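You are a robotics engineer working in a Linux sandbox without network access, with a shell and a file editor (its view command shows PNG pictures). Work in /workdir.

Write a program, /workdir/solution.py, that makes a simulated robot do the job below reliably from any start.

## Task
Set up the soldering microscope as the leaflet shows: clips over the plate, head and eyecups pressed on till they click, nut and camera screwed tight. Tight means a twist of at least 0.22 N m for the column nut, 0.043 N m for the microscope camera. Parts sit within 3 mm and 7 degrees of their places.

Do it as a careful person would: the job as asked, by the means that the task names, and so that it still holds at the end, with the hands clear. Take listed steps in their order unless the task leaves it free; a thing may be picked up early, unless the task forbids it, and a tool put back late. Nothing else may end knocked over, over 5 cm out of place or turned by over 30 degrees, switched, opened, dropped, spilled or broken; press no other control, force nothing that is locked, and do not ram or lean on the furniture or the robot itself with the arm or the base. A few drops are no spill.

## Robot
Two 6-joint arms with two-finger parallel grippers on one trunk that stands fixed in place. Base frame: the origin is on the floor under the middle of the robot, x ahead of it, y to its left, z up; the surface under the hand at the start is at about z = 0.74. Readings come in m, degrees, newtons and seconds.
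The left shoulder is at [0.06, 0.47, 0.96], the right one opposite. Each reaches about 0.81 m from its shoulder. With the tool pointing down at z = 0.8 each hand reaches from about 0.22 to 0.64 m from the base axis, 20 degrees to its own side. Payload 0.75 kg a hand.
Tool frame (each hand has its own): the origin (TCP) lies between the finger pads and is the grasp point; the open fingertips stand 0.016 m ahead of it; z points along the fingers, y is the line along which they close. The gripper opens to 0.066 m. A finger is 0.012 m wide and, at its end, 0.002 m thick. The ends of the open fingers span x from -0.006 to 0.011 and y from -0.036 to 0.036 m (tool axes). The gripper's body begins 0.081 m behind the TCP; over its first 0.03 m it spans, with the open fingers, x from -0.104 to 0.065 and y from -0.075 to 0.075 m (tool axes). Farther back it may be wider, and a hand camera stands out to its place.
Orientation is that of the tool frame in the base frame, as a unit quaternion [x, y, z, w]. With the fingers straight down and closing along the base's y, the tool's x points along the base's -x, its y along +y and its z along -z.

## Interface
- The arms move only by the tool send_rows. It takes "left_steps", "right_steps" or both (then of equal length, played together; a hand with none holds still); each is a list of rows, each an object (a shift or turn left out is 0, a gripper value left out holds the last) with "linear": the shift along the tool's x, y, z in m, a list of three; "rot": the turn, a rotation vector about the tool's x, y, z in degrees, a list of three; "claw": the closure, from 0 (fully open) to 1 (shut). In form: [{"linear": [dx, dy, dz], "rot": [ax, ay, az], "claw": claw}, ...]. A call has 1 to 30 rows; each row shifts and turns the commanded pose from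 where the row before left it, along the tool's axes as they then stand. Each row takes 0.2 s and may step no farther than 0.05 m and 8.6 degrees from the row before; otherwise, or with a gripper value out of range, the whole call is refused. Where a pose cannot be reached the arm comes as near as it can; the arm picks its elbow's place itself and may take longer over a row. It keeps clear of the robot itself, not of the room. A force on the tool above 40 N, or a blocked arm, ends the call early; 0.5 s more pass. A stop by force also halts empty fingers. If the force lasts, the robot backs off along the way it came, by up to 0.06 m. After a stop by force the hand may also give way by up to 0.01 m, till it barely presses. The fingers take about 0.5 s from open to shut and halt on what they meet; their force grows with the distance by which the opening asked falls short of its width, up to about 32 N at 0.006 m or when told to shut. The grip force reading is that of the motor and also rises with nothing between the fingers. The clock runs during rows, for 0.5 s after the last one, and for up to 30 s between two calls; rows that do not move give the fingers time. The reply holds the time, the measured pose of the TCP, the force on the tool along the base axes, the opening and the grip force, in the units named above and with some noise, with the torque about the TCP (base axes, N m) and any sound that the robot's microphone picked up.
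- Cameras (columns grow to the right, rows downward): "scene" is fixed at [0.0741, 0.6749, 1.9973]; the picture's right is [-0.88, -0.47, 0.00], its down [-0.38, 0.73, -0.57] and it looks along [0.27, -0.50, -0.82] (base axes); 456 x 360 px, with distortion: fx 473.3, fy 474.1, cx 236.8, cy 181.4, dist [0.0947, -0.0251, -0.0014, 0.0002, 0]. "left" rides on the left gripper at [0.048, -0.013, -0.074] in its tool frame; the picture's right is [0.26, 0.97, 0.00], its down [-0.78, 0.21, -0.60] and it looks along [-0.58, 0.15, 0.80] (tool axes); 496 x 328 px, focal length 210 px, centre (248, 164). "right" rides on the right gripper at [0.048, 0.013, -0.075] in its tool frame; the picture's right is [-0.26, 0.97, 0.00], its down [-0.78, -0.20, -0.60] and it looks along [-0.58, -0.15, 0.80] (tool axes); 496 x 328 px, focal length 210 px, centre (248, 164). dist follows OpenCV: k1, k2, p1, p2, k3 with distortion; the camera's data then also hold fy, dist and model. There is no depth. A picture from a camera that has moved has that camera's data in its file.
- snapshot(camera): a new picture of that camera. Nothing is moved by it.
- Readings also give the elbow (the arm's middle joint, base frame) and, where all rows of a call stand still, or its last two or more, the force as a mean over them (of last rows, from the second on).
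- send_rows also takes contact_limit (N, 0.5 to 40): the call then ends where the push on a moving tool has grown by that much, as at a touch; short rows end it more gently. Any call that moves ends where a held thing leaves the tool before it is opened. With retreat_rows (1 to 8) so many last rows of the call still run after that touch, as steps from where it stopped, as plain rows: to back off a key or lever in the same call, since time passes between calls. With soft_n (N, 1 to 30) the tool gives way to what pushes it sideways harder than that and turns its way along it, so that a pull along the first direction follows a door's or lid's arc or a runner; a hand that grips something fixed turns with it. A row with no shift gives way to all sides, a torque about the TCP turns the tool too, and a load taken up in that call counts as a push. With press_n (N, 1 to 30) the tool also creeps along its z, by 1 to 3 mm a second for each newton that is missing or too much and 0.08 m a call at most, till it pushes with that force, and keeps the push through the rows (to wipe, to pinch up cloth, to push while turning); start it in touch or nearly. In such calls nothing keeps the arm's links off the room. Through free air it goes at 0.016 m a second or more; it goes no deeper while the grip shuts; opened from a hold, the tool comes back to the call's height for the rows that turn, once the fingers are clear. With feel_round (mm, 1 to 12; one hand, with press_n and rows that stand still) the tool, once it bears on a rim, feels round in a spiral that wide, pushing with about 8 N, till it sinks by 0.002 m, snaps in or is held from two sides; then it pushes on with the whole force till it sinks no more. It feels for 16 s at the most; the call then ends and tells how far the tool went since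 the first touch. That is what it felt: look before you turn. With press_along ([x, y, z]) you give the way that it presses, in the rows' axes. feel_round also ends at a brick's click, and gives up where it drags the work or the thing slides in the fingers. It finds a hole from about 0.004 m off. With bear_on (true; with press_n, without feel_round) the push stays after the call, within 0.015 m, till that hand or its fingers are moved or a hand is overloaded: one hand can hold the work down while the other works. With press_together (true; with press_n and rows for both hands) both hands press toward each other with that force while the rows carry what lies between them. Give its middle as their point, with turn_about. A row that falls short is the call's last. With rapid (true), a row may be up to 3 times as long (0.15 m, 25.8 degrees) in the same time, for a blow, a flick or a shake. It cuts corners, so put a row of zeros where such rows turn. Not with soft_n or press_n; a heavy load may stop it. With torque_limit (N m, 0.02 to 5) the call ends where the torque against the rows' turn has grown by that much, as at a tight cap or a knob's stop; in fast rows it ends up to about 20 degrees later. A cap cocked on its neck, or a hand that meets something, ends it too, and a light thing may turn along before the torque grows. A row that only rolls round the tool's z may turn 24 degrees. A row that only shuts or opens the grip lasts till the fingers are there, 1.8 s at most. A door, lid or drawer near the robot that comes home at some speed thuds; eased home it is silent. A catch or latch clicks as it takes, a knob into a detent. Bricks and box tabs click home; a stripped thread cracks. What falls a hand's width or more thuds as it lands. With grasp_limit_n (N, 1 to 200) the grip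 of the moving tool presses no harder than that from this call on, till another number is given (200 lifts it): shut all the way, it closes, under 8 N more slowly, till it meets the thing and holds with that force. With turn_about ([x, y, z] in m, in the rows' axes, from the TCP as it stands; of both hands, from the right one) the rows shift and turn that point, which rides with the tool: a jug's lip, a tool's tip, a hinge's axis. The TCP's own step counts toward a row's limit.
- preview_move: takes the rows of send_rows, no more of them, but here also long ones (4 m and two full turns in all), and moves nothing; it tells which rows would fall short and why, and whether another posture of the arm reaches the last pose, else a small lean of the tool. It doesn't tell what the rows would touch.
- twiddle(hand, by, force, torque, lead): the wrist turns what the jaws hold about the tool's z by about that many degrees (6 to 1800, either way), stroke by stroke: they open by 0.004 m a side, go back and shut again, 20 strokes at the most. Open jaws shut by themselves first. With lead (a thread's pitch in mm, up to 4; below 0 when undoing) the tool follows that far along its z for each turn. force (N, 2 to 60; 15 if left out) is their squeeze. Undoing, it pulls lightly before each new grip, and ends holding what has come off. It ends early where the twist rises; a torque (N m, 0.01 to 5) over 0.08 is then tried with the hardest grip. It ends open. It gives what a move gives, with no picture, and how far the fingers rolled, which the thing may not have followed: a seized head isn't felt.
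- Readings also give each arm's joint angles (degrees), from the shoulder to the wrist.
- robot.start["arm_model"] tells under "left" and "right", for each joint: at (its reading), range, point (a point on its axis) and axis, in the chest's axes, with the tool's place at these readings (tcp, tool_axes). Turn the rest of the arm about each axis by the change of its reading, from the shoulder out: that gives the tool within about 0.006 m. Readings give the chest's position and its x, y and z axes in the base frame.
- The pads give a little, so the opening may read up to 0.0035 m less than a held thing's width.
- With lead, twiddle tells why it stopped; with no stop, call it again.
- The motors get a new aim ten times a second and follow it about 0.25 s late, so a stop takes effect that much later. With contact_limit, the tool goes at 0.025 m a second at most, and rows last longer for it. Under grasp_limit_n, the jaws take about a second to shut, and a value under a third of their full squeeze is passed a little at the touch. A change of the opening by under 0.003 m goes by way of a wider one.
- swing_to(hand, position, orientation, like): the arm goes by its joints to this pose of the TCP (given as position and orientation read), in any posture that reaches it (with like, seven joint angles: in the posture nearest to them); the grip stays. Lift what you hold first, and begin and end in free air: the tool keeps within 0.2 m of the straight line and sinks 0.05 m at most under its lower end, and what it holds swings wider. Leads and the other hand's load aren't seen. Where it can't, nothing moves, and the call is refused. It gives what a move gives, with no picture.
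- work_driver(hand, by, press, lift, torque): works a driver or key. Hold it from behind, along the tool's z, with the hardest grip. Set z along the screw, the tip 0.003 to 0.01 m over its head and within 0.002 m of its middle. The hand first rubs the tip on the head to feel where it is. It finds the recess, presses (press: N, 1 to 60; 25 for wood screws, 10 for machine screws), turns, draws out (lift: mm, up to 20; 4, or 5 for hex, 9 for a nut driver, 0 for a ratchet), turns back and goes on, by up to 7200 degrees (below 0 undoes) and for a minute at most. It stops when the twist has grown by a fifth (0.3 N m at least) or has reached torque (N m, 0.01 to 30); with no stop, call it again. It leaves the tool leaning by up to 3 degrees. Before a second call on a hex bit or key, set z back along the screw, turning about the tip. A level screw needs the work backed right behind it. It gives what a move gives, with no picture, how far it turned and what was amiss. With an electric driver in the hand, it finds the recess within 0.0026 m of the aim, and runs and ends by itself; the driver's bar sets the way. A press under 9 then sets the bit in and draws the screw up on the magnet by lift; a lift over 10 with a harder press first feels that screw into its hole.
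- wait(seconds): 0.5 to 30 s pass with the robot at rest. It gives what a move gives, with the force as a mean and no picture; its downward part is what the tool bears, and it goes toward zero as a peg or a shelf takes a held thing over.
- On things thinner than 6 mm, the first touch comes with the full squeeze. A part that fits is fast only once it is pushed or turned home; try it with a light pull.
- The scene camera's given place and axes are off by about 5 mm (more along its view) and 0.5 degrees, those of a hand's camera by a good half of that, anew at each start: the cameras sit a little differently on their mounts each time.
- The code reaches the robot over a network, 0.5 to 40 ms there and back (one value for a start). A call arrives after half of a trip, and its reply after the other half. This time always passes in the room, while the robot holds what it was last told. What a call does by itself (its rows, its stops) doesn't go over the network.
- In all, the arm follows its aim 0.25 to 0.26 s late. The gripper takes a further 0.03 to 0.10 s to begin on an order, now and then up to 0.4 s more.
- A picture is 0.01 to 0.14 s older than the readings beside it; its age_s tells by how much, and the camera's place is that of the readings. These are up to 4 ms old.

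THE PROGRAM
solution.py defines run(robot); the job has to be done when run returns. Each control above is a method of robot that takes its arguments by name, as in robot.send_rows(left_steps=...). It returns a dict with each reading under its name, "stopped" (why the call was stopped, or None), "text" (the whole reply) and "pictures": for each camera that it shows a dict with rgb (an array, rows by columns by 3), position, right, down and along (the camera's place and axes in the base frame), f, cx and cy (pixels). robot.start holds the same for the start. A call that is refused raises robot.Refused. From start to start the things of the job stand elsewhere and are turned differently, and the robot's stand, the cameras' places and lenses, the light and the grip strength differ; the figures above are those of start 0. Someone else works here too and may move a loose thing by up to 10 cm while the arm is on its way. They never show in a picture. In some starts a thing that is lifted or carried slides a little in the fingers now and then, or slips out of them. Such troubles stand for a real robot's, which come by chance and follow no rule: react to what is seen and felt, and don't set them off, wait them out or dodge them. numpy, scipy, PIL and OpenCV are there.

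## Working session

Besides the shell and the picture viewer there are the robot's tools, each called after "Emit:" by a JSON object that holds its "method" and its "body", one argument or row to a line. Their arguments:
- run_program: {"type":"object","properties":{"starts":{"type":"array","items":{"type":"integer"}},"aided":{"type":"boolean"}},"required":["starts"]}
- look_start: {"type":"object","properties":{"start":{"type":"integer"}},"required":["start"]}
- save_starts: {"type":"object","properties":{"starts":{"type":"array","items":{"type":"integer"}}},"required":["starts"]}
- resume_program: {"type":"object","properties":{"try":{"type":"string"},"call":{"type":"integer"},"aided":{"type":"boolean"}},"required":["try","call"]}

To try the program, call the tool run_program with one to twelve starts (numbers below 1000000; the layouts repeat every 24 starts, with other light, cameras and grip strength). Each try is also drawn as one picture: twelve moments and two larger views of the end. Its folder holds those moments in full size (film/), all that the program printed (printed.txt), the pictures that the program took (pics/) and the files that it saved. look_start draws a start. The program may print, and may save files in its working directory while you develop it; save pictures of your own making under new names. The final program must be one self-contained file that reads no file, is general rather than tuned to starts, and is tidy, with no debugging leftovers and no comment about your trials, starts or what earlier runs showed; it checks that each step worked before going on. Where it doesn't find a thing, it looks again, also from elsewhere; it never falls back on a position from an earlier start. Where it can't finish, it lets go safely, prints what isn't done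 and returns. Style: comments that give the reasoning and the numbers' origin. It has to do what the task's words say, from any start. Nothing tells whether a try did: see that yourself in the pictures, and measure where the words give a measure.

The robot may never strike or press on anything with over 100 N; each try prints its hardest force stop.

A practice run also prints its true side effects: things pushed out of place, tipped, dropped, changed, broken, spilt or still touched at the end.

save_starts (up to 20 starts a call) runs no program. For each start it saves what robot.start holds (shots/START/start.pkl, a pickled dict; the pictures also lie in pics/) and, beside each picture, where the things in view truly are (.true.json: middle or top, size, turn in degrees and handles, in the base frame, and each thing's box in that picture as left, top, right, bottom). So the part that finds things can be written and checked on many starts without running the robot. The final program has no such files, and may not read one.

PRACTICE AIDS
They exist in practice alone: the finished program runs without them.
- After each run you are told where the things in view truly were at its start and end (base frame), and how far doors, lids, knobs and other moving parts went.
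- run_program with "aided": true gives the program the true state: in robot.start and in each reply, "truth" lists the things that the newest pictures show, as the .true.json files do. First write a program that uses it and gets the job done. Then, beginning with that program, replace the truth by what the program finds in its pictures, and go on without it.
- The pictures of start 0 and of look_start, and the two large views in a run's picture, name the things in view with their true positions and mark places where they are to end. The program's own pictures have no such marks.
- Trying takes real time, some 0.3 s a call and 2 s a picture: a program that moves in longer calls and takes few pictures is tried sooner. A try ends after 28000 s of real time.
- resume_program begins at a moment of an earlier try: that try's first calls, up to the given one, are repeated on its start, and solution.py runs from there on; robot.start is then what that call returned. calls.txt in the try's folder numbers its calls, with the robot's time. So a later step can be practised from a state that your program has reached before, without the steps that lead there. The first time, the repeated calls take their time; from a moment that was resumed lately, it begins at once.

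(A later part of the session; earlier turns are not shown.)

```bash
cd /workdir; cat src/a_geom.py src/b_kin.py src/c_mesh.py src/d_shapes.py src/da_kit.py
```

```text
import functools
import itertools
import time

import cv2
import numpy as np
from scipy.ndimage import map_coordinates
from scipy.sparse.csgraph import dijkstra
from scipy.spatial.transform import Rotation

MM = 0.001
DEG = np.pi / 180
EX, EY, EZ = np.eye(3)


# ---------------------------------------------------------------- rigid motions

def unit(v):
    v = np.asarray(v, float)
    return v / (np.linalg.norm(v, axis=-1, keepdims=True) + 1e-12)


def rot(vec):
    """Rotation matrix of a rotation vector in radians."""
    return cv2.Rodrigues(np.asarray(vec, float).reshape(3, 1))[0]


def rotvec(R):
    return Rotation.from_matrix(R).as_rotvec()


def pose(R=None, p=(0, 0, 0)):
    T = np.eye(4)
    if R is not None:
        T[:3, :3] = R
    T[:3, 3] = p
    return T


def shift(x=0.0, y=0.0, z=0.0):
    return pose(None, (x, y, z))


def turn(axis, degrees):
    return pose(rot(np.asarray(axis, float) * degrees * DEG))


def inv(T):
    return pose(T[:3, :3].T, -T[:3, :3].T @ T[:3, 3])


def apply(T, points):
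    return np.asarray(points) @ T[:3, :3].T + T[:3, 3]


def moved(T, by):
    """T carried along a vector of the outer frame."""
    return pose(T[:3, :3], T[:3, 3] + by)


def twist(T, step):
    """T shifted by step[:3] and turned about its own origin by step[3:], both in outer axes."""
    return pose(rot(step[3:]) @ T[:3, :3], T[:3, 3] + step[:3])


def difference(A, B):
    """The step for which twist(B, step) is A."""
    return np.r_[A[:3, 3] - B[:3, 3], rotvec(A[:3, :3] @ B[:3, :3].T)]


def angle_between(a, b):
    return np.degrees(np.arccos(np.clip(np.dot(unit(a), unit(b)), -1, 1)))


def wrap(degrees, period=360.0):
    return (degrees + period / 2) % period - period / 2


def align(a, b):
    """The least rotation that takes direction a to direction b."""
    a, b = unit(a), unit(b)
    axis = np.cross(a, b)
    if np.linalg.norm(axis) < 1e-9:
        axis = np.cross(a, EX if abs(a[0]) < 0.9 else EY)
    return rot(unit(axis) * np.arccos(np.clip(a @ b, -1, 1)))


def heading(v):
    return np.degrees(np.arctan2(v[1], v[0]))



def poses(R, p):
    """Many poses from rotations (..., 3, 3) and places (..., 3)."""
    T = np.zeros(np.broadcast_shapes(np.shape(R)[:-2], np.shape(p)[:-1]) + (4, 4))
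    T[..., :3, :3], T[..., :3, 3], T[..., 3, 3] = R, p, 1
    return T


def turns(axis, degrees):
    return poses(Rotation.from_rotvec(np.outer(degrees, axis), degrees=True).as_matrix(), np.zeros(3))


def carry(T, points):
    """Points (p, 3) under each of many poses (n, 4, 4): (n, p, 3)."""
    return points @ T[:, :3, :3].transpose(0, 2, 1) + T[:, None, :3, 3]


def grid(*lines):
    return np.array(list(itertools.product(*lines)), float)

# ---------------------------------------------------------------- the arms' geometry

class Chain:
    """One arm as six turning joints. Angles are radians about +z, +y, +y, +z, +y, +z of the
    arm stretched upward, in which posture the tool's axes are those of the base."""

    AXES = np.array([EZ, EY, EY, EZ, EY, EZ])
    MOVING = [0, 1, 3, 4, 5, 6]                 # the readings' third joint is a dummy

    def __init__(self, model, chest):
        points = np.array(model["point"], float)[self.MOVING]
        axes = unit(np.array(model["axis"], float)[self.MOVING])
        at = np.array(model["at"], float)[self.MOVING] * DEG
        undo, self.points, self.signs = np.eye(4), np.zeros((6, 3)), np.zeros(6)
        for j in range(6):
            self.points[j] = apply(undo, points[j]) + chest
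            self.signs[j] = np.sign(undo[:3, :3] @ axes[j] @ self.AXES[j])
            R = rot(-axes[j] * at[j])
            undo = undo @ pose(R, points[j] - R @ points[j])
        self.tcp = apply(undo, model["tcp"]) + chest
        self.shoulder = self.points[1].copy()
        self.points[:, 1] = self.tcp[1] = self.shoulder[1]
        self.points[3:, 0] = self.tcp[0] = self.points[2, 0]
        self.limits = np.sort(np.array(model["range"], float)[self.MOVING] * DEG * self.signs[:, None])
        upper = self.points[2] - self.shoulder
        self.upper, self.crank = np.linalg.norm(upper), np.arctan2(upper[0], upper[2])
        self.limits[2, 0] = self.crank + 8 * DEG            # a stretched elbow counts as a stop
        self.fore = self.points[4, 2] - self.points[2, 2]
        self.hand = self.tcp[2] - self.points[4, 2]

    def frames(self, q):
        """For angles (..., 6): the tool's pose, and each joint's point and axis."""
        R, p = np.eye(3), np.zeros(3)
        points, axes = np.zeros(q.shape + (3,)), np.zeros(q.shape + (3,))
        for j, axis in enumerate(self.AXES):
            points[..., j, :], axes[..., j, :] = R @ self.points[j] + p, R @ axis
            K, angle = np.cross(np.eye(3), axis), q[..., j, None, None]
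            R = R @ (np.eye(3) + np.sin(angle) * K + (1 - np.cos(angle)) * (K @ K))
            p = points[..., j, :] - R @ self.points[j]
        return poses(R, R @ self.tcp + p), points, axes

    def forward(self, q):
        return self.frames(q)[0]

    def jacobian(self, q, point=None):
        """Shift of a point that rides with the tool (else the TCP), and the tool's turn, per radian of each joint."""
        T, points, axes = self.frames(q)
        point = T[..., :3, 3] if point is None else point
        return np.concatenate([np.cross(axes, point[..., None, :] - points), axes], -1).swapaxes(-1, -2)

    def weight(self, q):
        """Gravity's torque on each joint, for link masses (kg) typical of an arm of this size."""
        T, points, axes = self.frames(q)
        shoulder, elbow, wrist = (points[..., j, :] for j in (1, 2, 4))
        links = [(0.8, (shoulder + elbow) / 2, 1), (0.75, elbow + 0.6 * (wrist - elbow), 3),
                 (0.8, (T @ [-0.02, 0, -0.125, 1])[..., :3], 5)]
        return sum((np.cross(centre[..., None, :] - points, -9.81 * mass * EZ) * axes).sum(-1) * (np.arange(6) <= last)
                   for mass, centre, last in links)

    def solve_all(self, T):
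        """Elbow-up angles for poses (..., 4, 4), for both wrist postures: (..., 2, 6), NaN out of reach."""
        w = T[..., :3, 3] - self.hand * T[..., :3, 2] - self.shoulder
        waist, out, far = np.arctan2(w[..., 1], w[..., 0]), np.hypot(w[..., 0], w[..., 1]), np.linalg.norm(w, axis=-1)
        with np.errstate(invalid="ignore"):
            bend = np.arccos((far ** 2 - self.upper ** 2 - self.fore ** 2) / (2 * self.upper * self.fore))
        lift = np.arctan2(out, w[..., 2]) - np.arctan2(self.fore * np.sin(bend), self.upper + self.fore * np.cos(bend))
        c, s, cp, sp = np.cos(waist), np.sin(waist), np.cos(lift + bend), np.sin(lift + bend)
        fore = np.stack([np.stack([c * cp, s * cp, -sp], -1), np.stack([-s, c, 0 * c], -1),
                         np.stack([c * sp, s * sp, cp], -1)], -2)
        M = fore @ T[..., :3, :3]
        pitch = np.arccos(np.clip(M[..., 2, 2], -1, 1))
        return np.stack([np.stack([waist, lift - self.crank, bend + self.crank,
                                   np.arctan2(k * M[..., 1, 2], k * M[..., 0, 2]), k * pitch,
                                   np.arctan2(k * M[..., 2, 1], -k * M[..., 2, 0])], -1) for k in (1, -1)], -2)

    def solve(self, T, near):
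        """The angles for one pose that lie nearest to the given ones, or None."""
        both = self.solve_all(T)
        if np.isnan(both).any():
            return None
        return both[np.abs(both - near).sum(1).argmin()]

    def rooms(self, q):
        """Degrees left to each joint's nearer stop."""
        return np.nan_to_num(np.degrees(np.minimum(q - self.limits[:, 0], self.limits[:, 1] - q)), nan=-99)

    def room(self, q):
        return self.rooms(q).min(-1)

# ---------------------------------------------------------------- shapes

# Colours as the hand cameras show a face that looks up, and a fourth number that is 1
# for bare metal and glass, whose brightness depends on what they mirror.
WHITE, GREY, TABLE_BLUE = (212, 209, 200, 0), (150, 148, 142, 0), (91, 115, 134, 0)
BLACK, HOLE, BROWN, FINGER = (52, 52, 52, 0), (75, 73, 70, 0), (70, 52, 36, 0), (30, 30, 30, 0)
RED, YELLOW, GREEN = (190, 42, 34, 0), (220, 170, 40, 0), (52, 118, 68, 0)
BLUE, NAVY = (48, 108, 168, 0), (42, 92, 175, 0)
STEEL, GLASS = (170, 168, 165, 1), (62, 66, 72, 1)


class Solid:
    """A skin over a stack of outlines (rings, points, 3), given in mm. The stack runs outward along
    the underside, up the outside and inward over the top; each ring colours the band after it."""

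    def __init__(self, rings, colours, is_round=False, at=None):
        at = np.eye(4) if at is None else at
        rings = np.asarray(rings, float) * MM
        m, n = rings.shape[:2]
        index = np.arange(m * n).reshape(m, n)
        beside = np.roll(index, -1, 1)
        self.vertices = apply(at, rings.reshape(-1, 3))
        self.quads = np.stack([index[:-1], beside[:-1], beside[1:], index[1:]], -1).reshape(-1, 4)
        self.colours = np.repeat(np.array(colours[:m - 1], float), n, 0)
        face = index[:-1]
        along = np.stack([index[:-1], index[1:], face, np.roll(face, 1, 1)], -1)
        around = np.stack([index[:-1], beside[:-1], face, np.roll(face, 1, 0)], -1)
        closed = np.allclose(rings[0], rings[-1])
        self.edges = np.vstack([along.reshape(-1, 4), around[0 if closed else 1:].reshape(-1, 4)])
        low, high = rings.min((0, 1)), rings.max((0, 1))
        self.hull = (at @ pose(None, (low + high) / 2), (high - low) / 2, is_round)


def lathe(profile, at=None, sides=40):
    """A turned solid from (radius, height, colour) rows."""
    a = np.arange(sides) * 2 * np.pi / sides
    return Solid([np.c_[r * np.cos(a), r * np.sin(a), np.full(sides, z)] for r, z, _ in profile],
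                 [row[-1] for row in profile], True, at)


def prism(profile, at=None):
    """A solid of rectangular section from (half x, half y, corner radius, height, colour) rows."""
    arc = np.linspace(0, 90, 5) if any(row[2] for row in profile) else np.zeros(1)
    a = (np.arange(4)[:, None] * 90 + arc).ravel() * DEG
    sx, sy = np.repeat([1, -1, -1, 1], len(arc)), np.repeat([1, 1, -1, -1], len(arc))
    return Solid([np.c_[sx * (x - c) + c * np.cos(a), sy * (y - c) + c * np.sin(a), np.full(len(a), z)]
                  for x, y, c, z, _ in profile], [row[-1] for row in profile], False, at)


def at(x=0.0, y=0.0, z=0.0):
    """A shift given in mm."""
    return shift(x * MM, y * MM, z * MM)


def block(x, y, low, high, colour, where=None, corner=0.0, bevel=0.0):
    """A box of half sizes x and y, its upper edges bevelled."""
    top = [(x - bevel, y - bevel, max(corner - bevel, 0), high, colour)] if bevel else []
    return prism([(0, 0, 0, low, colour), (x, y, corner, low, colour), (x, y, corner, high - bevel, colour)]
                 + top + [(0, 0, 0, high, colour)], where)


def rod(radius, low, high, colour, where=None, bevel=0.0, sides=40):
    top = [(radius - bevel, high, colour)] if bevel else []
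    return lathe([(0, low, colour), (radius, low, colour), (radius, high - bevel, colour)]
                 + top + [(0, high, colour)], where, sides)


def tube(inner, outer, low, high, colour, where=None, lead=0.0):
    """A round tube, its bore widened at the top by a lead-in."""
    mouth = [(inner + lead, high, colour)] if lead else []
    return lathe([(inner, low, colour), (outer, low, colour), (outer, high, colour)]
                 + mouth + [(inner, high - lead, colour), (inner, low, colour)], where)


def sleeve(inner, outer, high, colour, corner, bevel, lead, where=None):
    """A square tube with rounded outer edges and a lead-in at both ends."""
    rows = [(inner + lead, 0.1, 0), (outer - bevel, corner - bevel, 0), (outer, corner, bevel),
            (outer, corner, high - bevel), (outer - bevel, corner - bevel, high), (inner + lead, 0.1, high),
            (inner, 0.1, high - lead), (inner, 0.1, lead), (inner + lead, 0.1, 0)]
    return prism([(half, half, c, z, colour) for half, c, z in rows], where)


class Shape:
    """Several solids as one mesh, with the edges that a picture can show."""

    def __init__(self, *solids):
        first_vertex = np.cumsum([0] + [len(s.vertices) for s in solids])
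        first_face = np.cumsum([0] + [len(s.quads) for s in solids])
        self.vertices = np.vstack([s.vertices for s in solids])
        self.quads = np.vstack([s.quads + v for s, v in zip(solids, first_vertex)])
        self.colours = np.vstack([s.colours for s in solids])
        self.hulls = [s.hull for s in solids]
        self.owners = np.repeat(np.arange(len(solids)), np.diff(first_face))
        corners = self.vertices[self.quads]
        doubled = np.cross(corners[:, 2] - corners[:, 0], corners[:, 3] - corners[:, 1])
        self.areas = np.linalg.norm(doubled, axis=1) / 2
        self.normals = doubled / (2 * self.areas[:, None] + 1e-20)
        edges = np.vstack([s.edges + [v, v, f, f] for s, v, f in zip(solids, first_vertex, first_face)])
        # Edges are cut into pieces of 8 mm at most, so that those outside a picture drop out.
        cuts = np.ceil(np.linalg.norm(self.vertices[edges[:, 0]] - self.vertices[edges[:, 1]], axis=1) / (8 * MM))
        owner, count = spread(cuts.astype(int))
        self.edges = edges[owner]
        self.spans = np.c_[count, count + 1] / cuts[owner, None]
        a, b = self.edges[:, 2], self.edges[:, 3]
        self.sharp = (((self.normals[a] * self.normals[b]).sum(1) < np.cos(32 * DEG))
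                      | (self.colours[a] != self.colours[b]).any(1))
        self.middle = (self.vertices.min(0) + self.vertices.max(0)) / 2
        self.radius = np.linalg.norm(self.vertices - self.middle, axis=1).max()
        self.half = self.vertices.max(0) - self.middle

    def surface(self, count):
        """About so many points spread evenly over the outer skin, with their faces."""
        rng = np.random.default_rng(0)
        faces = np.searchsorted(np.cumsum(self.areas), (np.arange(3 * count) + 0.5) / (3 * count) * self.areas.sum())
        c, (u, v) = self.vertices[self.quads[faces]], rng.random((2, len(faces), 1))
        points = (c[:, 0] * (1 - u) + c[:, 1] * u) * (1 - v) + (c[:, 3] * (1 - u) + c[:, 2] * u) * v
        buried = self.distances(points + 0.2 * MM * self.normals[faces]) < 0
        buried[self.owners[faces], np.arange(len(faces))] = False
        outer = np.flatnonzero(~buried.any(0))
        chosen = outer[np.linspace(0, len(outer) - 1, count).astype(int)]
        return points[chosen], faces[chosen]

    def distances(self, points):
        """Distance from points (own axes) to the box or cylinder around each solid; below 0 inside."""
        out = []
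        for T, half, is_round in self.hulls:
            p = np.abs((points - T[:3, 3]) @ T[:3, :3])
            d = np.c_[np.hypot(p[:, 0], p[:, 1]) - half[0], p[:, 2] - half[2]] if is_round else p - half
            out.append(np.linalg.norm(np.maximum(d, 0), axis=1) + np.minimum(d.max(1), 0))
        return np.array(out)

    def distance(self, points):
        return self.distances(points).min(0)


def spread(counts):
    """For items that each repeat so many times: the item and the running number of each repeat."""
    owner = np.repeat(np.arange(len(counts)), counts)
    return owner, np.arange(len(owner)) - np.repeat(np.cumsum(counts) - counts, counts)


class Thing:
    """A shape at a pose. One that is fastened to a base goes along with it."""

    def __init__(self, shape, T, name=""):
        self.shape, self.name, self.base, self.T = shape, name, None, T

    @property
    def T(self):
        return self.own if self.base is None else self.base.T @ self.own

    @T.setter
    def T(self, T):
        self.own = T if self.base is None else inv(self.base.T) @ T

    def fasten(self, base):
        self.base, self.T = base, self.T

    @property
    def middle(self):
        return apply(self.T, self.shape.middle)

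    def bounds(self):
        half = np.abs(self.T[:3, :3]) @ self.shape.half
        return self.middle - half, self.middle + half


# The kit, in mm, as measured in close pictures. Each part stands as it will when mounted, x away
# from the robot, its origin on its axis at its lowest point; the stand and the board share theirs.
TABLE = Shape(block(400, 600, -40, -8, TABLE_BLUE, at(205)))
BOARD = Shape(prism([(0, 0, 0, -8, BROWN), (145, 380, 0, -8, BROWN), (145, 380, 0, 0, GREY), (0, 0, 0, 0, GREY)]))
HOLDERS = Shape(*[tube(12, 15.5, 0, 11.2, BLACK, at(-105, y)) for y in (-150, -215, -280)],
                tube(18.1, 21.4, 0, 13.2, BLACK, at(90, -160)),
                *[tube(2.8, 6.4, 0, 11.5, BLACK, at(-70, y)) for y in (255, 305)])
STAND = Shape(block(110, 80, 0, 12.7, WHITE, corner=12, bevel=2), block(104.1, 74.1, 10, 19.8, WHITE),
              tube(30.4, 34, 18, 22.2, BLACK, at(-40)),
              *[rod(2.7, 18, 19.85, HOLE, at(-15, y), sides=16) for y in (50, -50)],
              block(20.8, 20.8, 18, 33.8, WHITE, at(65), corner=3, bevel=0.8),
              block(10.9, 10.9, 30, 170, STEEL, at(65), corner=1, bevel=1.5),
              rod(3.8, 165, 184.5, STEEL, at(65), sides=20))
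LEAFLET = Shape(block(1, 210, 0, 297, WHITE, turn(EY, 30)))
PLATE = Shape(lathe([(0, 0, BLUE), (28.8, 0, BLUE), (30, 1.2, BLUE), (30, 9.4, BLUE), (29.4, 10, BLUE), (0, 10, BLUE)]))
POST = (lathe([(0, 0, STEEL), (1.5, 0, STEEL), (2.4, 1.2, STEEL), (2.4, 22, STEEL), (0, 22, STEEL)], sides=20),
        rod(6.5, 18.8, 32, STEEL, bevel=1, sides=24))
LEAF = block(21, 3.4, 19.4, 20.2, STEEL, at(21))
CLIP = Shape(*POST, LEAF)
SPACER = Shape(sleeve(11.5, 17, 75, BLACK, 3, 0.5, 1.5))
ARM = Shape(sleeve(11.3, 22.3, 50, WHITE, 3, 0.8, 1.2), block(17.1, 18.9, 0, 43.3, WHITE, at(-38.3), 3, 1.5),
            *[rod(16.4, 19.4, 34.7, BLACK, at(-38, 0, 23.7) @ turn(EX, a), bevel=1) for a in (90, -90)],
            block(12, 16, 0, 13.35, WHITE, at(-66)), tube(24.2, 33.1, 0, 13.4, WHITE, at(-105), 1.5),
            *[block(4.2, 2.5, 10, 29.3, WHITE, at(-67.6, y)) for y in (7.3, -7.3)])
COLLAR = Shape(sleeve(11.6, 17.1, 12.2, RED, 3.6, 0.8, 1.5))
NUT = Shape(lathe([(4.1, 0, BLACK), (16.7, 0, BLACK), (16.7, 3, BLACK), (18.6, 3, BLACK), (18.6, 16.7, BLACK),
                   (4.1, 16.7, BLACK), (4.1, 0, BLACK)]))
LIGHT = Shape(tube(17.9, 23.6, 0, 20, BLACK), tube(17.9, 29.4, 20, 28.8, YELLOW, lead=1.5))
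BARREL = (rod(17, 0, 35, BLACK), rod(28.2, 34.2, 80.4, WHITE, bevel=1), rod(28.5, 51.6, 69.6, BLACK),
          lathe([(0, 78, STEEL), (17.4, 78, STEEL), (17.4, 88.6, STEEL), (16.4, 89.6, STEEL), (12.9, 89.6, GLASS), (0, 89.6, GLASS)]))
KEY = block(8, 3.7, 34.5, 43.2, BLACK, at(32.6))
ZOOM = Shape(*BARREL, KEY)
POINTERS = {CLIP: (Shape(*POST), Shape(LEAF)), ZOOM: (Shape(*BARREL), Shape(KEY))}      # round bodies and what sticks out of them
EYE_TUBES = [at(-31.8, y, 65.1) @ turn(EY, -30) for y in (31, -31)]          # their mouths
HEAD = Shape(tube(17.8, 26.6, 0, 12, BLACK), block(25.9, 47, 11, 36.4, WHITE, corner=8.3, bevel=1.5),
             tube(12, 14.8, 33, 58.4, STEEL, at(11), 1.4),
             *[solid for T in EYE_TUBES
               for solid in (tube(12, 14.8, -20.8, 0, BLACK, T, 1.2), rod(14.8, -42, -20.8, WHITE, T))])
SHANK = lathe([(0, 0, STEEL), (10.6, 0, STEEL), (11.6, 1, STEEL), (11.6, 22, STEEL), (0, 22, STEEL)])
EYEPIECE = Shape(SHANK, rod(14.9, 21, 42.9, BLACK, bevel=0.7), rod(12.2, 40, 50, BLACK, bevel=1))
CUP = Shape(lathe([(12.6, 0, GREEN), (15.8, 0, GREEN), (17.8, 15, GREEN), (14.1, 15.7, GREEN), (12.6, 15.7, GREEN),
                   (12.6, 0, GREEN)]))
ADAPTER = Shape(SHANK, rod(14.9, 21, 50.4, NAVY, bevel=0.7),
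                lathe([(0, 48, STEEL), (12.1, 48, STEEL), (12.1, 55.6, STEEL), (11.4, 56.3, STEEL), (7.9, 56.3, GLASS),
                       (0, 56.3, GLASS)]))
CAMERA = Shape(tube(12.7, 15.9, 0, 9.7, STEEL), block(19.6, 19.6, 8.8, 41.8, RED, corner=2.9, bevel=0.8))

# The robot's own cross beam with the arms' feet and the camera's mast, in the chest's axes.
TRUNK = Shape(block(120, 610, -190, -125, BLACK, at(50)), rod(30, -125, 1000, BLACK, at(-30), sides=8),
              *[rod(75, -125, 40, BLACK, at(60, y), sides=8) for y in (470, -470)])

# A finger's sections in tool axes, mm: z, least and greatest x, inner and outer y beyond half the opening.
FINGER_SECTIONS = np.array([(-76, -24, 24, 6, 27), (-50, -25, 31, 5.5, 27), (-36, -19.5, 21, 4.6, 23),
                            (16.2, -1.6, 8.5, 0, 1.6)])


def finger_corners(sections, opening, grown=0.0):
    """Both fingers' corners in mm: (finger, section, corner, 3)."""
    z, x0, x1, y0, y1 = (sections + np.array([0, -1, 1, -1, 1]) * grown).T
    one = np.stack([np.c_[x, y + opening / MM / 2, z] for x, y in ((x1, y1), (x0, y1), (x0, y0), (x1, y0))], 1)
    return np.array([one, one[:, ::-1] * [1, -1, 1]])


def finger_shape(opening):
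    """What the fingers hide from the hand's camera, with a small allowance."""
    solids = []
    for rings in finger_corners(FINGER_SECTIONS, opening, 0.7):
        caps = rings[[0, -1]].mean(1, keepdims=True).repeat(4, 1) + [0, 0, 0.7]
        solids.append(Solid(np.concatenate([caps[:1], rings, caps[1:]]), [FINGER] * (len(rings) + 1)))
    return Shape(*solids)


@functools.lru_cache(maxsize=200)
def hand_balls(opening):
    """The gripper as balls (x, y, z, radius) in tool axes, in m."""
    heights = [16.2, 13, 9, 4, -2, -9, -17, -26, -36, -44, -52, -64]
    sections = np.array([[np.interp(z, FINGER_SECTIONS[:, 0], column) for column in FINGER_SECTIONS.T] for z in heights])
    corners = finger_corners(sections, opening)
    fingers = np.concatenate([corners, (corners[:, :, [0, 2]] + corners[:, :, [1, 3]]) / 2], 2).reshape(-1, 3)
    bracket = apply(turn(EY, 25), grid((-14, 0, 14), (-17, 0, 17), (-6, 6))) + [-89, 0, -111]
    groups = [(fingers, 0), (grid((-17, 0, 17), np.linspace(-66, 66, 9), [-86]), 12),
              (grid([55], (-13, 13), [-80]), 13), (bracket, 10), (grid((-55, -35), [0], [-115]), 20),
              (grid([-8], [0], (-125, -150, -175, -200)), 34)]
    return np.vstack([np.c_[points, np.full(len(points), radius)] for points, radius in groups]) * MM


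# ---------------------------------------------------------------- the leaflet's steps

def about(height, axis, degrees):
    return at(z=height) @ turn(axis, degrees) @ at(z=-height)


ANY_SIDE, SQUARE = range(0, 360, 15), (0, 90, 180, 270)
PAD_MIDDLE, FINGERTIP = 3, 16.2                 # the pads' middle along the tool's x and their end along its z, mm
LEANS = np.r_[-165:-60:15, -60:61:10, 75:181:15, -45, 45]


class Part(Thing):
    """A loose part and how it is mounted. Lengths are given in mm.

    key:     the colour by which it is looked for
    mass:    in kg, from the arm's sag under it
    seat:    the thing that takes it, and its pose there
    entry:   how far above that pose it first meets its seat
    width:   what the fingers close on
    grips:   points (x, z) to pinch it at, each with the fingertips' reach past that point and, where the part
             is thinner there, its width; the best first
    sides:   the directions in which the fingers can lean
    spins:   turns about its axis that change nothing; `flip`: a turn over that changes nothing
    twins:   poses that a picture may confuse with the true one
    short:   how far above its place it stops until it is pressed or screwed home
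    tight:   the twist in N m that it is to be screwed to; with none, one that stops short has to click
    """

    def __init__(self, name, shape, key, mass, seat, entry, width, grips, sides=(0,), spins=(0,), flip=None, twins=(),
                 short=0.0, tight=None):
        super().__init__(shape, np.eye(4), name)
        self.key, (self.parent, self.on_parent), self.entry, self.width = key, seat, entry * MM, width * MM
        self.mass, self.spins, self.flip, self.twins = mass, turns(EZ, spins), flip, np.array(twins)
        self.short, self.tight, self.round = short * MM, tight, len(spins) > 4
        self.skin, self.done = shape.surface(80)[0], False
        self.grasps = self.admitted([Grasp(rank, side, lean, *(*grip, width)[:4])
                                     for rank, grip in enumerate(grips) for side in sides for lean in LEANS])

    @property
    def seat(self):
        return self.parent.T @ self.on_parent

    @property
    def mounted(self):
        return self.base is not None

    def offset(self):
        """How far it is from its seat: aside and up in m, tilted and turned in degrees."""
        D = inv(self.seat) @ self.T
        if self.flip is not None and D[2, 2] < 0:
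            D = D @ self.flip
        turned = 0 if self.round else wrap(heading(D[:, 0]), 360 / len(self.spins))
        return np.hypot(*D[:2, 3]), D[2, 3], angle_between(D[:3, 2], EZ), turned

    def settle(self, height=0.0):
        """A seat fixes place and tilt better than a picture does; only the turn about the axis is kept as seen."""
        turned = 0 if self.shape is ZOOM else heading((inv(self.seat) @ self.T)[:, 0])      # a key holds the zoom body
        self.T = self.seat @ shift(z=height) @ turn(EZ, turned)
        self.fasten(self.parent)

    def admitted(self, grasps):
        """Those grasps in which the fingers, shut or open, meet the part with their pads alone."""
        skin = self.shape.surface(500)[0]
        x, y, z = np.moveaxis(carry(np.linalg.inv([grasp.T for grasp in grasps]), skin) / MM, -1, 0)
        left, right, inner, outer = (np.interp(z, FINGER_SECTIONS[:, 0], column) for column in FINGER_SECTIONS.T[1:])
        beyond = np.abs(y) - np.array([[grasp.width] for grasp in grasps]) / MM / 2
        swept = (z < FINGERTIP + 1) & (x > left - 0.5) & (x < right + 0.5) & (beyond > inner + 0.6) & (beyond < outer + 8)
        return [grasp for grasp, bad in zip(grasps, swept.any(1) | (z < -70).any(1)) if not bad]


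class Grasp:
    """The tool's pose in a part's axes. The fingers close across the part's axis and lean from it."""

    def __init__(self, rank, side, lean, x, z, reach, width):
        self.rank, self.lean, self.pinch, self.width = rank, lean, np.array([x, 0, z]) * MM, width * MM
        self.T = at(x, 0, z) @ turn(EZ, side) @ turn(EY, 180 - lean) @ at(-PAD_MIDDLE, 0, reach - FINGERTIP)
        self.cost = 0.7 * rank + min(abs(lean) / 25, 2 + abs(lean) / 90)


def kit(stand):
    """The parts in the leaflet's order."""
    def column(height):
        return stand, at(65, 0, height)

    def clip(y):
        leaf = turn(EZ, heading((-25, -y)))     # from its hole toward the plate's middle
        return Part("stage clip", CLIP, STEEL, 0.01, (stand, at(-15, y, 10.4) @ leaf), 9.4, 13, [(0, 27, 2.5), (0, 5.5, 3, 4.8)],
                    ANY_SIDE, twins=[about(19.8, EX, 180)])

    def eyepiece(mouth):
        return Part("eyepiece", EYEPIECE, BLACK, 0.06, (head, mouth @ at(z=-21)), 21, 29.8, [(0, 33, 6), (0, 35, 4)],
                    spins=ANY_SIDE, twins=[about(32, EX, 180)])

    def cup(under):
        return Part("eyecup", CUP, GREEN, 0.01, (under, at(z=42.9)), 7.1, 35.4, [(0, 9, 4), (0, 10.5, 3)],
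                    spins=ANY_SIDE, twins=[about(7.8, EX, 180)], short=2.5)

    plate = Part("stage plate", PLATE, BLUE, 0.03, (stand, at(-40, 0, 19.8)), 2.4, 60, [(0, 7, 2.5), (0, 7.5, 1.5)],
                 spins=ANY_SIDE, flip=about(5, EX, 180))
    spacer = Part("long spacer", SPACER, BLACK, 0.05, column(33.8), 136.2, 34, [(0, 62, 8), (0, 50, 8), (0, 37, 8)],
                  spins=SQUARE, flip=about(37.5, EX, 180))
    arm = Part("focus arm", ARM, BLACK, 0.2, column(108.8), 61.2, 44.6, [(-10, 40, 8), (-5, 38, 8), (0, 30, 8)], (0, 180))
    collar = Part("red collar", COLLAR, RED, 0.01, column(158.8), 11.2, 34.2, [(0, 7, 3), (0, 8.5, 2)],
                  spins=SQUARE, flip=about(6.1, EX, 180))
    nut = Part("column nut", NUT, BLACK, 0.02, column(170.8), 13.7, 37.4, [(0, 10.5, 3.5), (0, 12, 2.5)],
               spins=ANY_SIDE, short=8, tight=0.22)
    light = Part("ring light", LIGHT, YELLOW, 0.04, (arm, at(-105, 0, -6.1)), 19.5, 58.8, [(0, 25, 2.5), (0, 26, 1.5)], spins=ANY_SIDE)
    zoom = Part("zoom body", ZOOM, BLACK, 0.2, (arm, at(-105, 0, -10.8)), 33.7, 57, [(0, 57, 6), (0, 66, 8)], ANY_SIDE)
    head = Part("microscope head", HEAD, BLACK, 0.15, (zoom, at(z=81.6)), 8.4, 29.6, [(11, 50, 8), (11, 53, 5)], ANY_SIDE,
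                short=5)
    eyepieces = [eyepiece(mouth) for mouth in EYE_TUBES]
    adapter = Part("camera adapter", ADAPTER, NAVY, 0.05, (head, at(11, 0, 37.4)), 21, 29.8, [(0, 38, 8), (0, 41, 4)],
                   spins=ANY_SIDE, twins=[about(35.7, EX, 180)])
    camera = Part("microscope camera", CAMERA, RED, 0.08, (adapter, at(z=51.4)), 4.9, 39.2, [(0, 27, 8)], spins=SQUARE,
                  twins=[about(25.3, *way) for way in ((EX, 90), (EX, -90), (EY, 90), (EY, -90), (EX, 180))], short=2.4, tight=0.043)
    return [plate, clip(50), clip(-50), spacer, arm, collar, nut, light, zoom, head,
            *eyepieces, *map(cup, eyepieces), adapter, camera]
```

```bash
cd /workdir; cat src/e_vision.py src/f_scene.py
```

```text
# ---------------------------------------------------------------- fitting shapes to pictures

class View:
    """A picture without distortion and the camera's pose. `near` holds what rides with the
    camera (fingers, a held part), at poses in the camera's axes."""

    def __init__(self, picture):
        self.f = float(picture["f"])
        self.centre = np.array([picture["cx"], picture["cy"]], float) - 0.5   # pixel middles at whole numbers
        rgb = np.ascontiguousarray(picture["rgb"])
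        if picture.get("dist") is not None:
            K = np.array([[self.f, 0, self.centre[0]], [0, self.f, self.centre[1]], [0, 0, 1]])
            lens = K.copy()
            lens[1, 1] = picture.get("fy", self.f)
            rgb = cv2.undistort(rgb, lens, np.array(picture["dist"], float), None, K)
        self.rgb = rgb
        self.size = np.array(rgb.shape[1::-1])
        axes = np.array([picture["right"], picture["down"], picture["along"]], float).T
        self.T = pose(Rotation.from_matrix(axes).as_matrix(), picture["position"])
        self.near, self.prior, self.info = [], self.T.copy(), None

    def smooth(self, sigma):
        return cv2.GaussianBlur(self.rgb.astype(np.float32), (0, 0), sigma)

    def pixels(self, local):
        return local[..., :2] / np.maximum(local[..., 2:], 1e-4) * self.f + self.centre

    def project(self, points):
        return self.pixels(apply(inv(self.T), points))

    def rays(self, uv):
        return np.concatenate([(uv - self.centre) / self.f, np.ones(uv.shape[:-1] + (1,))], -1)

    def inside(self, uv, border=2):
        return ((uv >= border) & (uv <= self.size - 1 - border)).all(-1)

    def placed(self, things):
        """Each thing in sight, with its pose in the camera's axes."""
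        back = inv(self.T)
        listed = [(t, back @ t.T) for t in things if t not in self.near] + [(t, t.T) for t in self.near]
        cone = np.arctan(np.linalg.norm(self.size) / 2 / self.f)
        middles = np.array([apply(M, t.shape.middle) for t, M in listed]).reshape(-1, 3)
        off = np.hypot(middles[:, 0], middles[:, 1]) * np.cos(cone) - middles[:, 2] * np.sin(cone)
        return [pair for pair, o in zip(listed, off) if o < pair[0].shape.radius]


def lookup(image, uv):
    flat = uv.reshape(-1, 2).astype(np.float32)
    width = 1024                                # remap takes no more than 32767 rows or columns
    grid = np.resize(flat, (len(flat) // width + 1, width, 2)) if len(flat) else np.zeros((1, 1, 2), np.float32)
    out = cv2.remap(image, grid, None, cv2.INTER_LINEAR, borderMode=cv2.BORDER_REPLICATE)
    return out.reshape((-1,) + image.shape[2:])[:len(flat)].reshape(uv.shape[:-1] + image.shape[2:])


def shade(colours, upward):
    """The room's light comes from above: sides show about 0.7 of a top's brightness."""
    lit = np.array(colours, float)
    lit[..., :3] *= (0.68 + np.where(upward > 0, 0.32, 0.2) * upward)[..., None]
    return lit


def cast(view, placed, uv):
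    """What each pixel should show: depth, shaded colour and the index into `placed` (-1: nothing known)."""
    depth, colour, which = np.full(len(uv), np.inf), np.zeros((len(uv), 4)), np.full(len(uv), -1)
    if not len(uv) or not placed:
        return depth, colour, which
    low, high = uv.min(0), uv.max(0)
    gathered = []
    for k, (thing, M) in enumerate(placed):
        shape = thing.shape
        middle = apply(M, shape.middle)
        if middle[2] > 1.5 * shape.radius:
            span = 2 * view.f * shape.radius / (middle[2] - shape.radius)
            if (view.pixels(middle) + span < low).any() or (view.pixels(middle) - span > high).any():
                continue
        normals, vertices = shape.normals @ M[:3, :3].T, apply(M, shape.vertices)
        front = (normals * vertices[shape.quads[:, 0]]).sum(1) < 0
        gathered.append((vertices[shape.quads[front]], normals[front], shape.colours[front], np.full(front.sum(), k)))
    if not gathered:
        return depth, colour, which
    corners, normals, colours, owner = (np.concatenate(part) for part in zip(*gathered))
    # Faces and pixels meet in cells of 4 px, so that each face is tried on few pixels only.
    flat = view.pixels(corners)
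    first = np.floor((np.maximum(flat.min(1), low) - low) / 4).astype(int)
    last = np.floor((np.minimum(flat.max(1), high) - low) / 4).astype(int)
    cell = ((uv - low) // 4).astype(int)
    columns, rows = cell.max(0) + 1
    key = cell[:, 1] * columns + cell[:, 0]
    order = np.argsort(key)
    starts = np.searchsorted(key[order], np.arange(columns * rows + 1))
    usable = (last >= first).all(1) & (corners[..., 2].max(1) > 0.005)
    face, row = spread(np.where(usable, last[:, 1] - first[:, 1] + 1, 0))
    begin = starts[(first[face, 1] + row) * columns + first[face, 0]]
    run, step = spread(starts[(first[face, 1] + row) * columns + last[face, 0] + 1] - begin)
    face, pixel = face[run], order[begin[run] + step]
    rays, sides = view.rays(uv), np.cross(corners, np.roll(corners, -1, 1))
    for side in range(4):
        within = np.einsum("ij,ij->i", sides[face, side], rays[pixel]) <= 1e-14
        face, pixel = face[within], pixel[within]
    far = (normals * corners[:, 0]).sum(1)[face] / (np.einsum("ij,ij->i", normals[face], rays[pixel]) - 1e-15)
    order = np.argsort(-far)
    order = order[far[order] > 0]
    face, pixel = face[order], pixel[order]
    depth[pixel], which[pixel] = far[order], owner[face]
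    colour[pixel] = shade(colours[face], normals[face] @ view.T[2, :3])
    return depth, colour, which


class Outline:
    """Points on the visible edges of some things, with the step in colour expected across each."""

    def __init__(self, view, things, wanted, spacing=2.5, most=450):
        placed = view.placed(things)
        parts = [(np.zeros((0, 3)), np.zeros((0, 3)), np.zeros(0, int), np.zeros(0, int))]
        for k, (thing, M) in enumerate(placed):
            if thing in wanted:
                points, tangents = self.along_edges(view, thing.shape, M, spacing, most)
                parts.append((points, tangents, np.full(len(points), k), np.full(len(points), wanted.index(thing))))
        points, tangents, own, owner = (np.concatenate(part) for part in zip(*parts))
        uv = view.pixels(points)
        way = unit(view.pixels(points + 1e-4 * tangents) - uv)
        normal = np.c_[way[:, 1], -way[:, 0]]
        depth, colour, which = cast(view, placed, np.vstack([uv, uv + 1.2 * normal, uv - 1.2 * normal]))
        depth, colour, which = depth.reshape(3, -1), colour.reshape(3, -1, 4), which.reshape(3, -1)
        unknown = (which[1:] < 0).any(0)
        step = (colour[1, :, :3] - colour[2, :, :3]) / (colour[1:, :, :3].mean((0, 2)) + 25)[:, None]
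        size = np.linalg.norm(step, axis=1) / np.sqrt(3)
        shiny = colour[1:, :, 3].any(0)
        # Something nearer right beside an edge would be taken for it.
        crowded = ((depth[1:] < points[:, 2] - 12 * MM) & (which[1:] != own)).any(0)
        keep = ((depth[0] > points[:, 2] - 1.5 * MM) & view.inside(uv, 3) & ~crowded & (which[1:] == own).any(0)
                & ((size > 0.08) | unknown | (shiny & (which[1] != which[2]))))
        self.sure = (~unknown & (size > np.where(shiny, 0.5, 0.25)))[keep]
        self.size = np.where(unknown, 0.3, size)[keep]
        self.points, self.uv, self.normal = points[keep], uv[keep], normal[keep]
        # A shadow can reverse the step in brightness, but not that between two different hues.
        hues = unit(colour[1, :, :3] + 1) - unit(colour[2, :, :3] + 1)
        self.hue = (unit(hues) * (np.linalg.norm(hues, axis=1, keepdims=True) > 0.25))[keep]
        self.step, self.owner = unit(step[keep]), owner[keep]

    @staticmethod
    def along_edges(view, shape, M, spacing, most):
        vertices = apply(M, shape.vertices)
        front = ((shape.normals @ M[:3, :3].T) * vertices[shape.quads[:, 0]]).sum(1) < 0
        a, b = front[shape.edges[:, 2]], front[shape.edges[:, 3]]
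        shown = (a != b) | (shape.sharp & a)
        edges, spans = shape.edges[shown], shape.spans[shown]
        start, way = vertices[edges[:, 0]], vertices[edges[:, 1]] - vertices[edges[:, 0]]
        ends = start[:, None] + way[:, None] * spans[..., None]
        uv = view.pixels(ends)
        length = np.linalg.norm(uv[:, 1] - uv[:, 0], axis=1) * ((ends[..., 2] > 0.015).all(1) & view.inside(uv).any(1))
        total = np.r_[0, np.cumsum(length)]
        marks = np.arange(spacing / 2, total[-1], max(spacing, total[-1] / (3 * most)))
        piece = np.searchsorted(total, marks) - 1
        u = spans[piece, 0] + (marks - total[piece]) / length[piece] * (spans[piece, 1] - spans[piece, 0])
        return start[piece] + way[piece] * u[:, None], unit(way[piece])

    def response(self, change, level):
        """How much a change of colour per pixel (..., points, 3) looks like the expected edge."""
        change = change / (level[..., None] + 25) / np.sqrt(3)
        size = np.linalg.norm(change, axis=-1)
        by_hue = np.where(self.hue.any(1), np.minimum(size, 5 * (change * self.hue).sum(-1)), -1)
        return np.where(self.sure, np.maximum((change * self.step).sum(-1), by_hue), size)

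    def search(self, view, reach):
        """The three best edges across each point: their offsets in px and how credible each is."""
        s = np.arange(-reach - 1, reach + 1.1, 0.5)
        line = self.uv + s[:, None, None] * self.normal
        side = np.c_[-self.normal[:, 1], self.normal[:, 0]]
        image = view.smooth(0.6)
        profile = sum(lookup(image, line + k * side) for k in (-1, 0, 1)) / 3
        r = self.response(profile[2:] - profile[:-2], profile[np.abs(s) < 2.1].mean((0, 2)))
        before, here, after = r[:-2], r[1:-1], r[2:]
        # A sharp step spreads over about two pixels; weak ones must still stand out of the grain.
        full = np.clip(0.3 * self.size, 0.07, 0.25)
        credit = np.clip((here - 0.018) / full, 0, 1.5) * (here >= before) * (here > after)
        credit *= view.inside(line[2:-2], 1)
        offsets = s[2:-2, None] + 0.25 * (after - before) / np.maximum(2 * here - before - after, 1e-6)
        best = np.argsort(-credit, axis=0)[:3]
        credit = np.take_along_axis(credit, best, 0)
        return np.where(credit > 0, np.take_along_axis(offsets, best, 0), 0).T, credit.T

    def slopes(self, view):
        """Pixels across the edge for each metre that a point moves, in the camera's axes."""
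        x, y, z = self.points.T
        across = self.normal * view.f / z[:, None]
        return np.c_[across, -(across[:, 0] * x + across[:, 1] * y) / z]


def information(T, shift_mm, turn_deg, lever=np.zeros(3)):
    """Inverse covariance of a pose that is known this well along and about the axes of T;
    the shift is that of the point at `lever` from its origin."""
    info, link = np.zeros((6, 6)), np.eye(6)
    for k, sigma in enumerate((np.ones(3) * shift_mm * MM, np.ones(3) * turn_deg * DEG)):
        info[3 * k:3 * k + 3, 3 * k:3 * k + 3] = T[:3, :3] @ np.diag(sigma ** -2.0) @ T[:3, :3].T
    link[:3, 3:] = np.cross(lever, np.eye(3))
    return link.T @ info @ link


EDGE_SIGMA = 1.2        # px; well above the scatter of 0.3, since neighbouring points err together


def fit(views, things, loose, marks=(), reaches=(6, 3, 2)):
    """Moves the things in `loose` (thing: information on its present pose; bases first) and each camera
    that has `info` until the edges of `loose` and `marks` lie on the pictures' edges.
    Returns for each of those things the share of its edge points found and their number."""
    wanted = list(loose) + [t for t in marks if t not in loose]
    unknowns = list(loose) + [v for v in views if v.info is not None]
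    priors = [(t.T.copy(), loose[t]) for t in loose] + [(v.prior, v.info) for v in unknowns[len(loose):]]
    count = 6 * len(unknowns)
    if not views:
        return {thing: (0.0, 0) for thing in wanted}
    for reach in reaches:
        blocks = []
        for view in views:
            outline = Outline(view, things, wanted)
            offsets, credit = outline.search(view, reach)
            slopes, J = outline.slopes(view), np.zeros((len(offsets), count))
            for k, thing in enumerate(wanted):
                own, riding = outline.owner == k, thing in view.near
                frame = np.eye(4) if riding else view.T
                g, X = slopes[own] @ frame[:3, :3].T, apply(frame, outline.points[own])
                mover = thing
                while mover not in loose and mover.base is not None:
                    mover = mover.base
                if mover in loose:
                    j = 6 * unknowns.index(mover)
                    J[own, j:j + 6] = np.c_[g, np.cross(X - mover.T[:3, 3], g)]
                if view.info is not None and not riding:
                    j = 6 * unknowns.index(view)
                    J[own, j:j + 6] = -np.c_[g, np.cross(X - view.T[:3, 3], g)]
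            blocks.append((J, offsets, credit, np.where(outline.sure, 1.0, 0.4), outline.owner))
        J, offsets, credit, trust, owner = (np.concatenate(part) for part in zip(*blocks))
        held, pull, step = np.zeros((count, count)), np.zeros(count), np.zeros(count)
        for k, (unknown, (T, info)) in enumerate(zip(unknowns, priors)):
            held[6 * k:6 * k + 6, 6 * k:6 * k + 6] = info
            pull[6 * k:6 * k + 6] = info @ difference(T, unknown.T)
        # Each point is shared among its candidate edges and "no edge"; the sharing narrows step by step.
        for sigma in np.geomspace(reach / 2, max(0.5, reach / 6), 7) if count else ():
            like = credit * np.exp(-0.5 * ((offsets - (J @ step)[:, None]) / sigma) ** 2)
            total = like.sum(1) + 1e-9
            weight = trust * total / (total + 0.25) / EDGE_SIGMA ** 2
            aim = (like * offsets).sum(1) / total
            step = np.linalg.solve(J.T @ (J * weight[:, None]) + held, J.T @ (weight * aim) + pull)
        for unknown, T in [(unknown, twist(unknown.T, own)) for unknown, own in zip(unknowns, step.reshape(-1, 6))]:
            unknown.T = T
    found = (np.minimum(2 * credit, 1) * (np.abs(offsets - (J @ step)[:, None]) < 0.9)).max(1)
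    if count:
        spread_of = np.linalg.inv(J.T @ (J * weight[:, None]) + held)
        for k, unknown in enumerate(unknowns):
            unknown.covariance = spread_of[6 * k:6 * k + 6, 6 * k:6 * k + 6]
    return {thing: ((trust * found)[owner == k].sum() / (trust[owner == k].sum() + 3), int((owner == k).sum()))
            for k, thing in enumerate(wanted)}


def edge_scores(view, outline, motions, blur=1.3):
    """How well an outline lies on edges after each of many rigid motions in the camera's axes."""
    image = view.smooth(blur)
    across, down = (cv2.Sobel(image, cv2.CV_32F, 1 - k, k, scale=1 / 8) for k in (0, 1))
    level, trust = image.mean(2), np.where(outline.sure, 1.0, 0.4)
    full = np.clip(0.3 * outline.size, 0.07, 0.25) / blur
    scores = []
    for M in np.array_split(motions, len(motions) * len(trust) // 150000 + 1):
        uv = view.pixels(outline.points @ M[:, :3, :3].transpose(0, 2, 1) + M[:, None, :3, 3])
        change = lookup(across, uv) * outline.normal[:, :1] + lookup(down, uv) * outline.normal[:, 1:]
        r = np.clip(outline.response(change, lookup(level, uv)) / full, -0.5, 1) * view.inside(uv)
        scores.append(r @ trust / (trust.sum() + 3))
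    return np.concatenate(scores)


def aim_camera(view, things, marks, degrees):
    """Turns a camera that may point wrong by this much so that the marks fall on the picture's edges."""
    for span, step, blur in ((degrees, 1.0, 2.5), (1.5, 0.5, 1.5)):
        outline = Outline(view, things, list(marks), spacing=6, most=70)
        line = np.arange(-span, span + 0.01, step)
        turns = np.array(list(itertools.product(line, line, np.arange(-span, span + 0.01, 2 * step)))) * DEG
        motions = np.tile(np.eye(4), (len(turns), 1, 1))
        motions[:, :3, :3] = Rotation.from_rotvec(turns).as_matrix()
        scores = edge_scores(view, outline, motions, blur)
        view.T = view.T @ inv(motions[scores.argmax()])



# ---------------------------------------------------------------- what stands where

TABLE_Z, BOARD_THICKNESS = 0.74, 8 * MM


class Trouble(Exception):
    """A step went wrong; the text says how."""


class NoWay(Trouble):
    """An arm cannot get somewhere; nothing has moved."""


class Scene:
    """Everything known on the table, and how near the arms come to it."""

    def __init__(self, chest):
        self.trunk = Thing(TRUNK, pose(None, chest), "trunk")
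        self.table, self.board, self.holders, self.stand = self.fixed = [
            Thing(shape, np.eye(4), name)
            for shape, name in ((TABLE, "table"), (BOARD, "board"), (HOLDERS, "holders"), (STAND, "stand"))]
        self.marks = self.fixed[1:]
        self.leaflet = Thing(LEAFLET, np.eye(4), "leaflet")
        self.parts, self.arms = [], []

    def set_board(self, T):
        for thing in self.fixed:
            thing.T = T.copy()

    @property
    def things(self):
        return self.fixed + [self.trunk, self.leaflet] + self.parts

    def use(self, arm):
        """One arm works at a time; the other waits beyond its reach."""
        for other in self.arms:
            if other is not arm:
                other.park()
        return arm

    def ground(self, points):
        """The height of the table, the board or the stand's foot under each point."""
        x, y, _ = np.abs(apply(inv(self.board.T), points)).T
        return TABLE_Z + np.select([(x < 0.11) & (y < 0.08), (x < 0.145) & (y < 0.38)], [28 * MM, BOARD_THICKNESS], 0)

    def clearance(self, points, radii, skip=(), leeway=0.0, horizon=30 * MM):
        """For sets of balls (sets, balls, 3): each set's least distance from all things but those skipped; none counts
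        as more than `horizon`. A ball is granted its `leeway`, and three times as much over the ground, but none at the board's edge."""
        flat = points.reshape(-1, 3)
        radii, leeway = (np.broadcast_to(values, points.shape[:2]).ravel() for values in (radii, leeway))
        gap, lowest, raised = np.full(len(flat), horizon), flat[:, 2] - radii - horizon, flat + np.outer(3 * leeway, EZ)
        if self.table not in skip:              # other furniture adjoins the table at the same height
            gap = np.minimum(gap, raised[:, 2] - radii - TABLE_Z)
        for thing in self.things[1:]:
            if thing in skip:
                continue
            low, high = thing.bounds()
            near = np.flatnonzero(lowest < high[2])
            reach = radii[near] + horizon
            for axis in (1, 0):
                within = (flat[near, axis] > low[axis] - reach) & (flat[near, axis] < high[axis] + reach)
                near, reach = near[within], reach[within]
            if len(near):
                balls, granted = (raised[near], 0) if thing is self.board else (flat[near], leeway[near])
                distance = thing.shape.distance(apply(inv(thing.T), balls)) - radii[near] + granted
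                # The robot keeps its hands 12 mm from its own trunk.
                gap[near] = np.minimum(gap[near], distance - 12 * MM * (thing is self.trunk))
        return gap.reshape(points.shape[:2]).min(1, initial=horizon)
```

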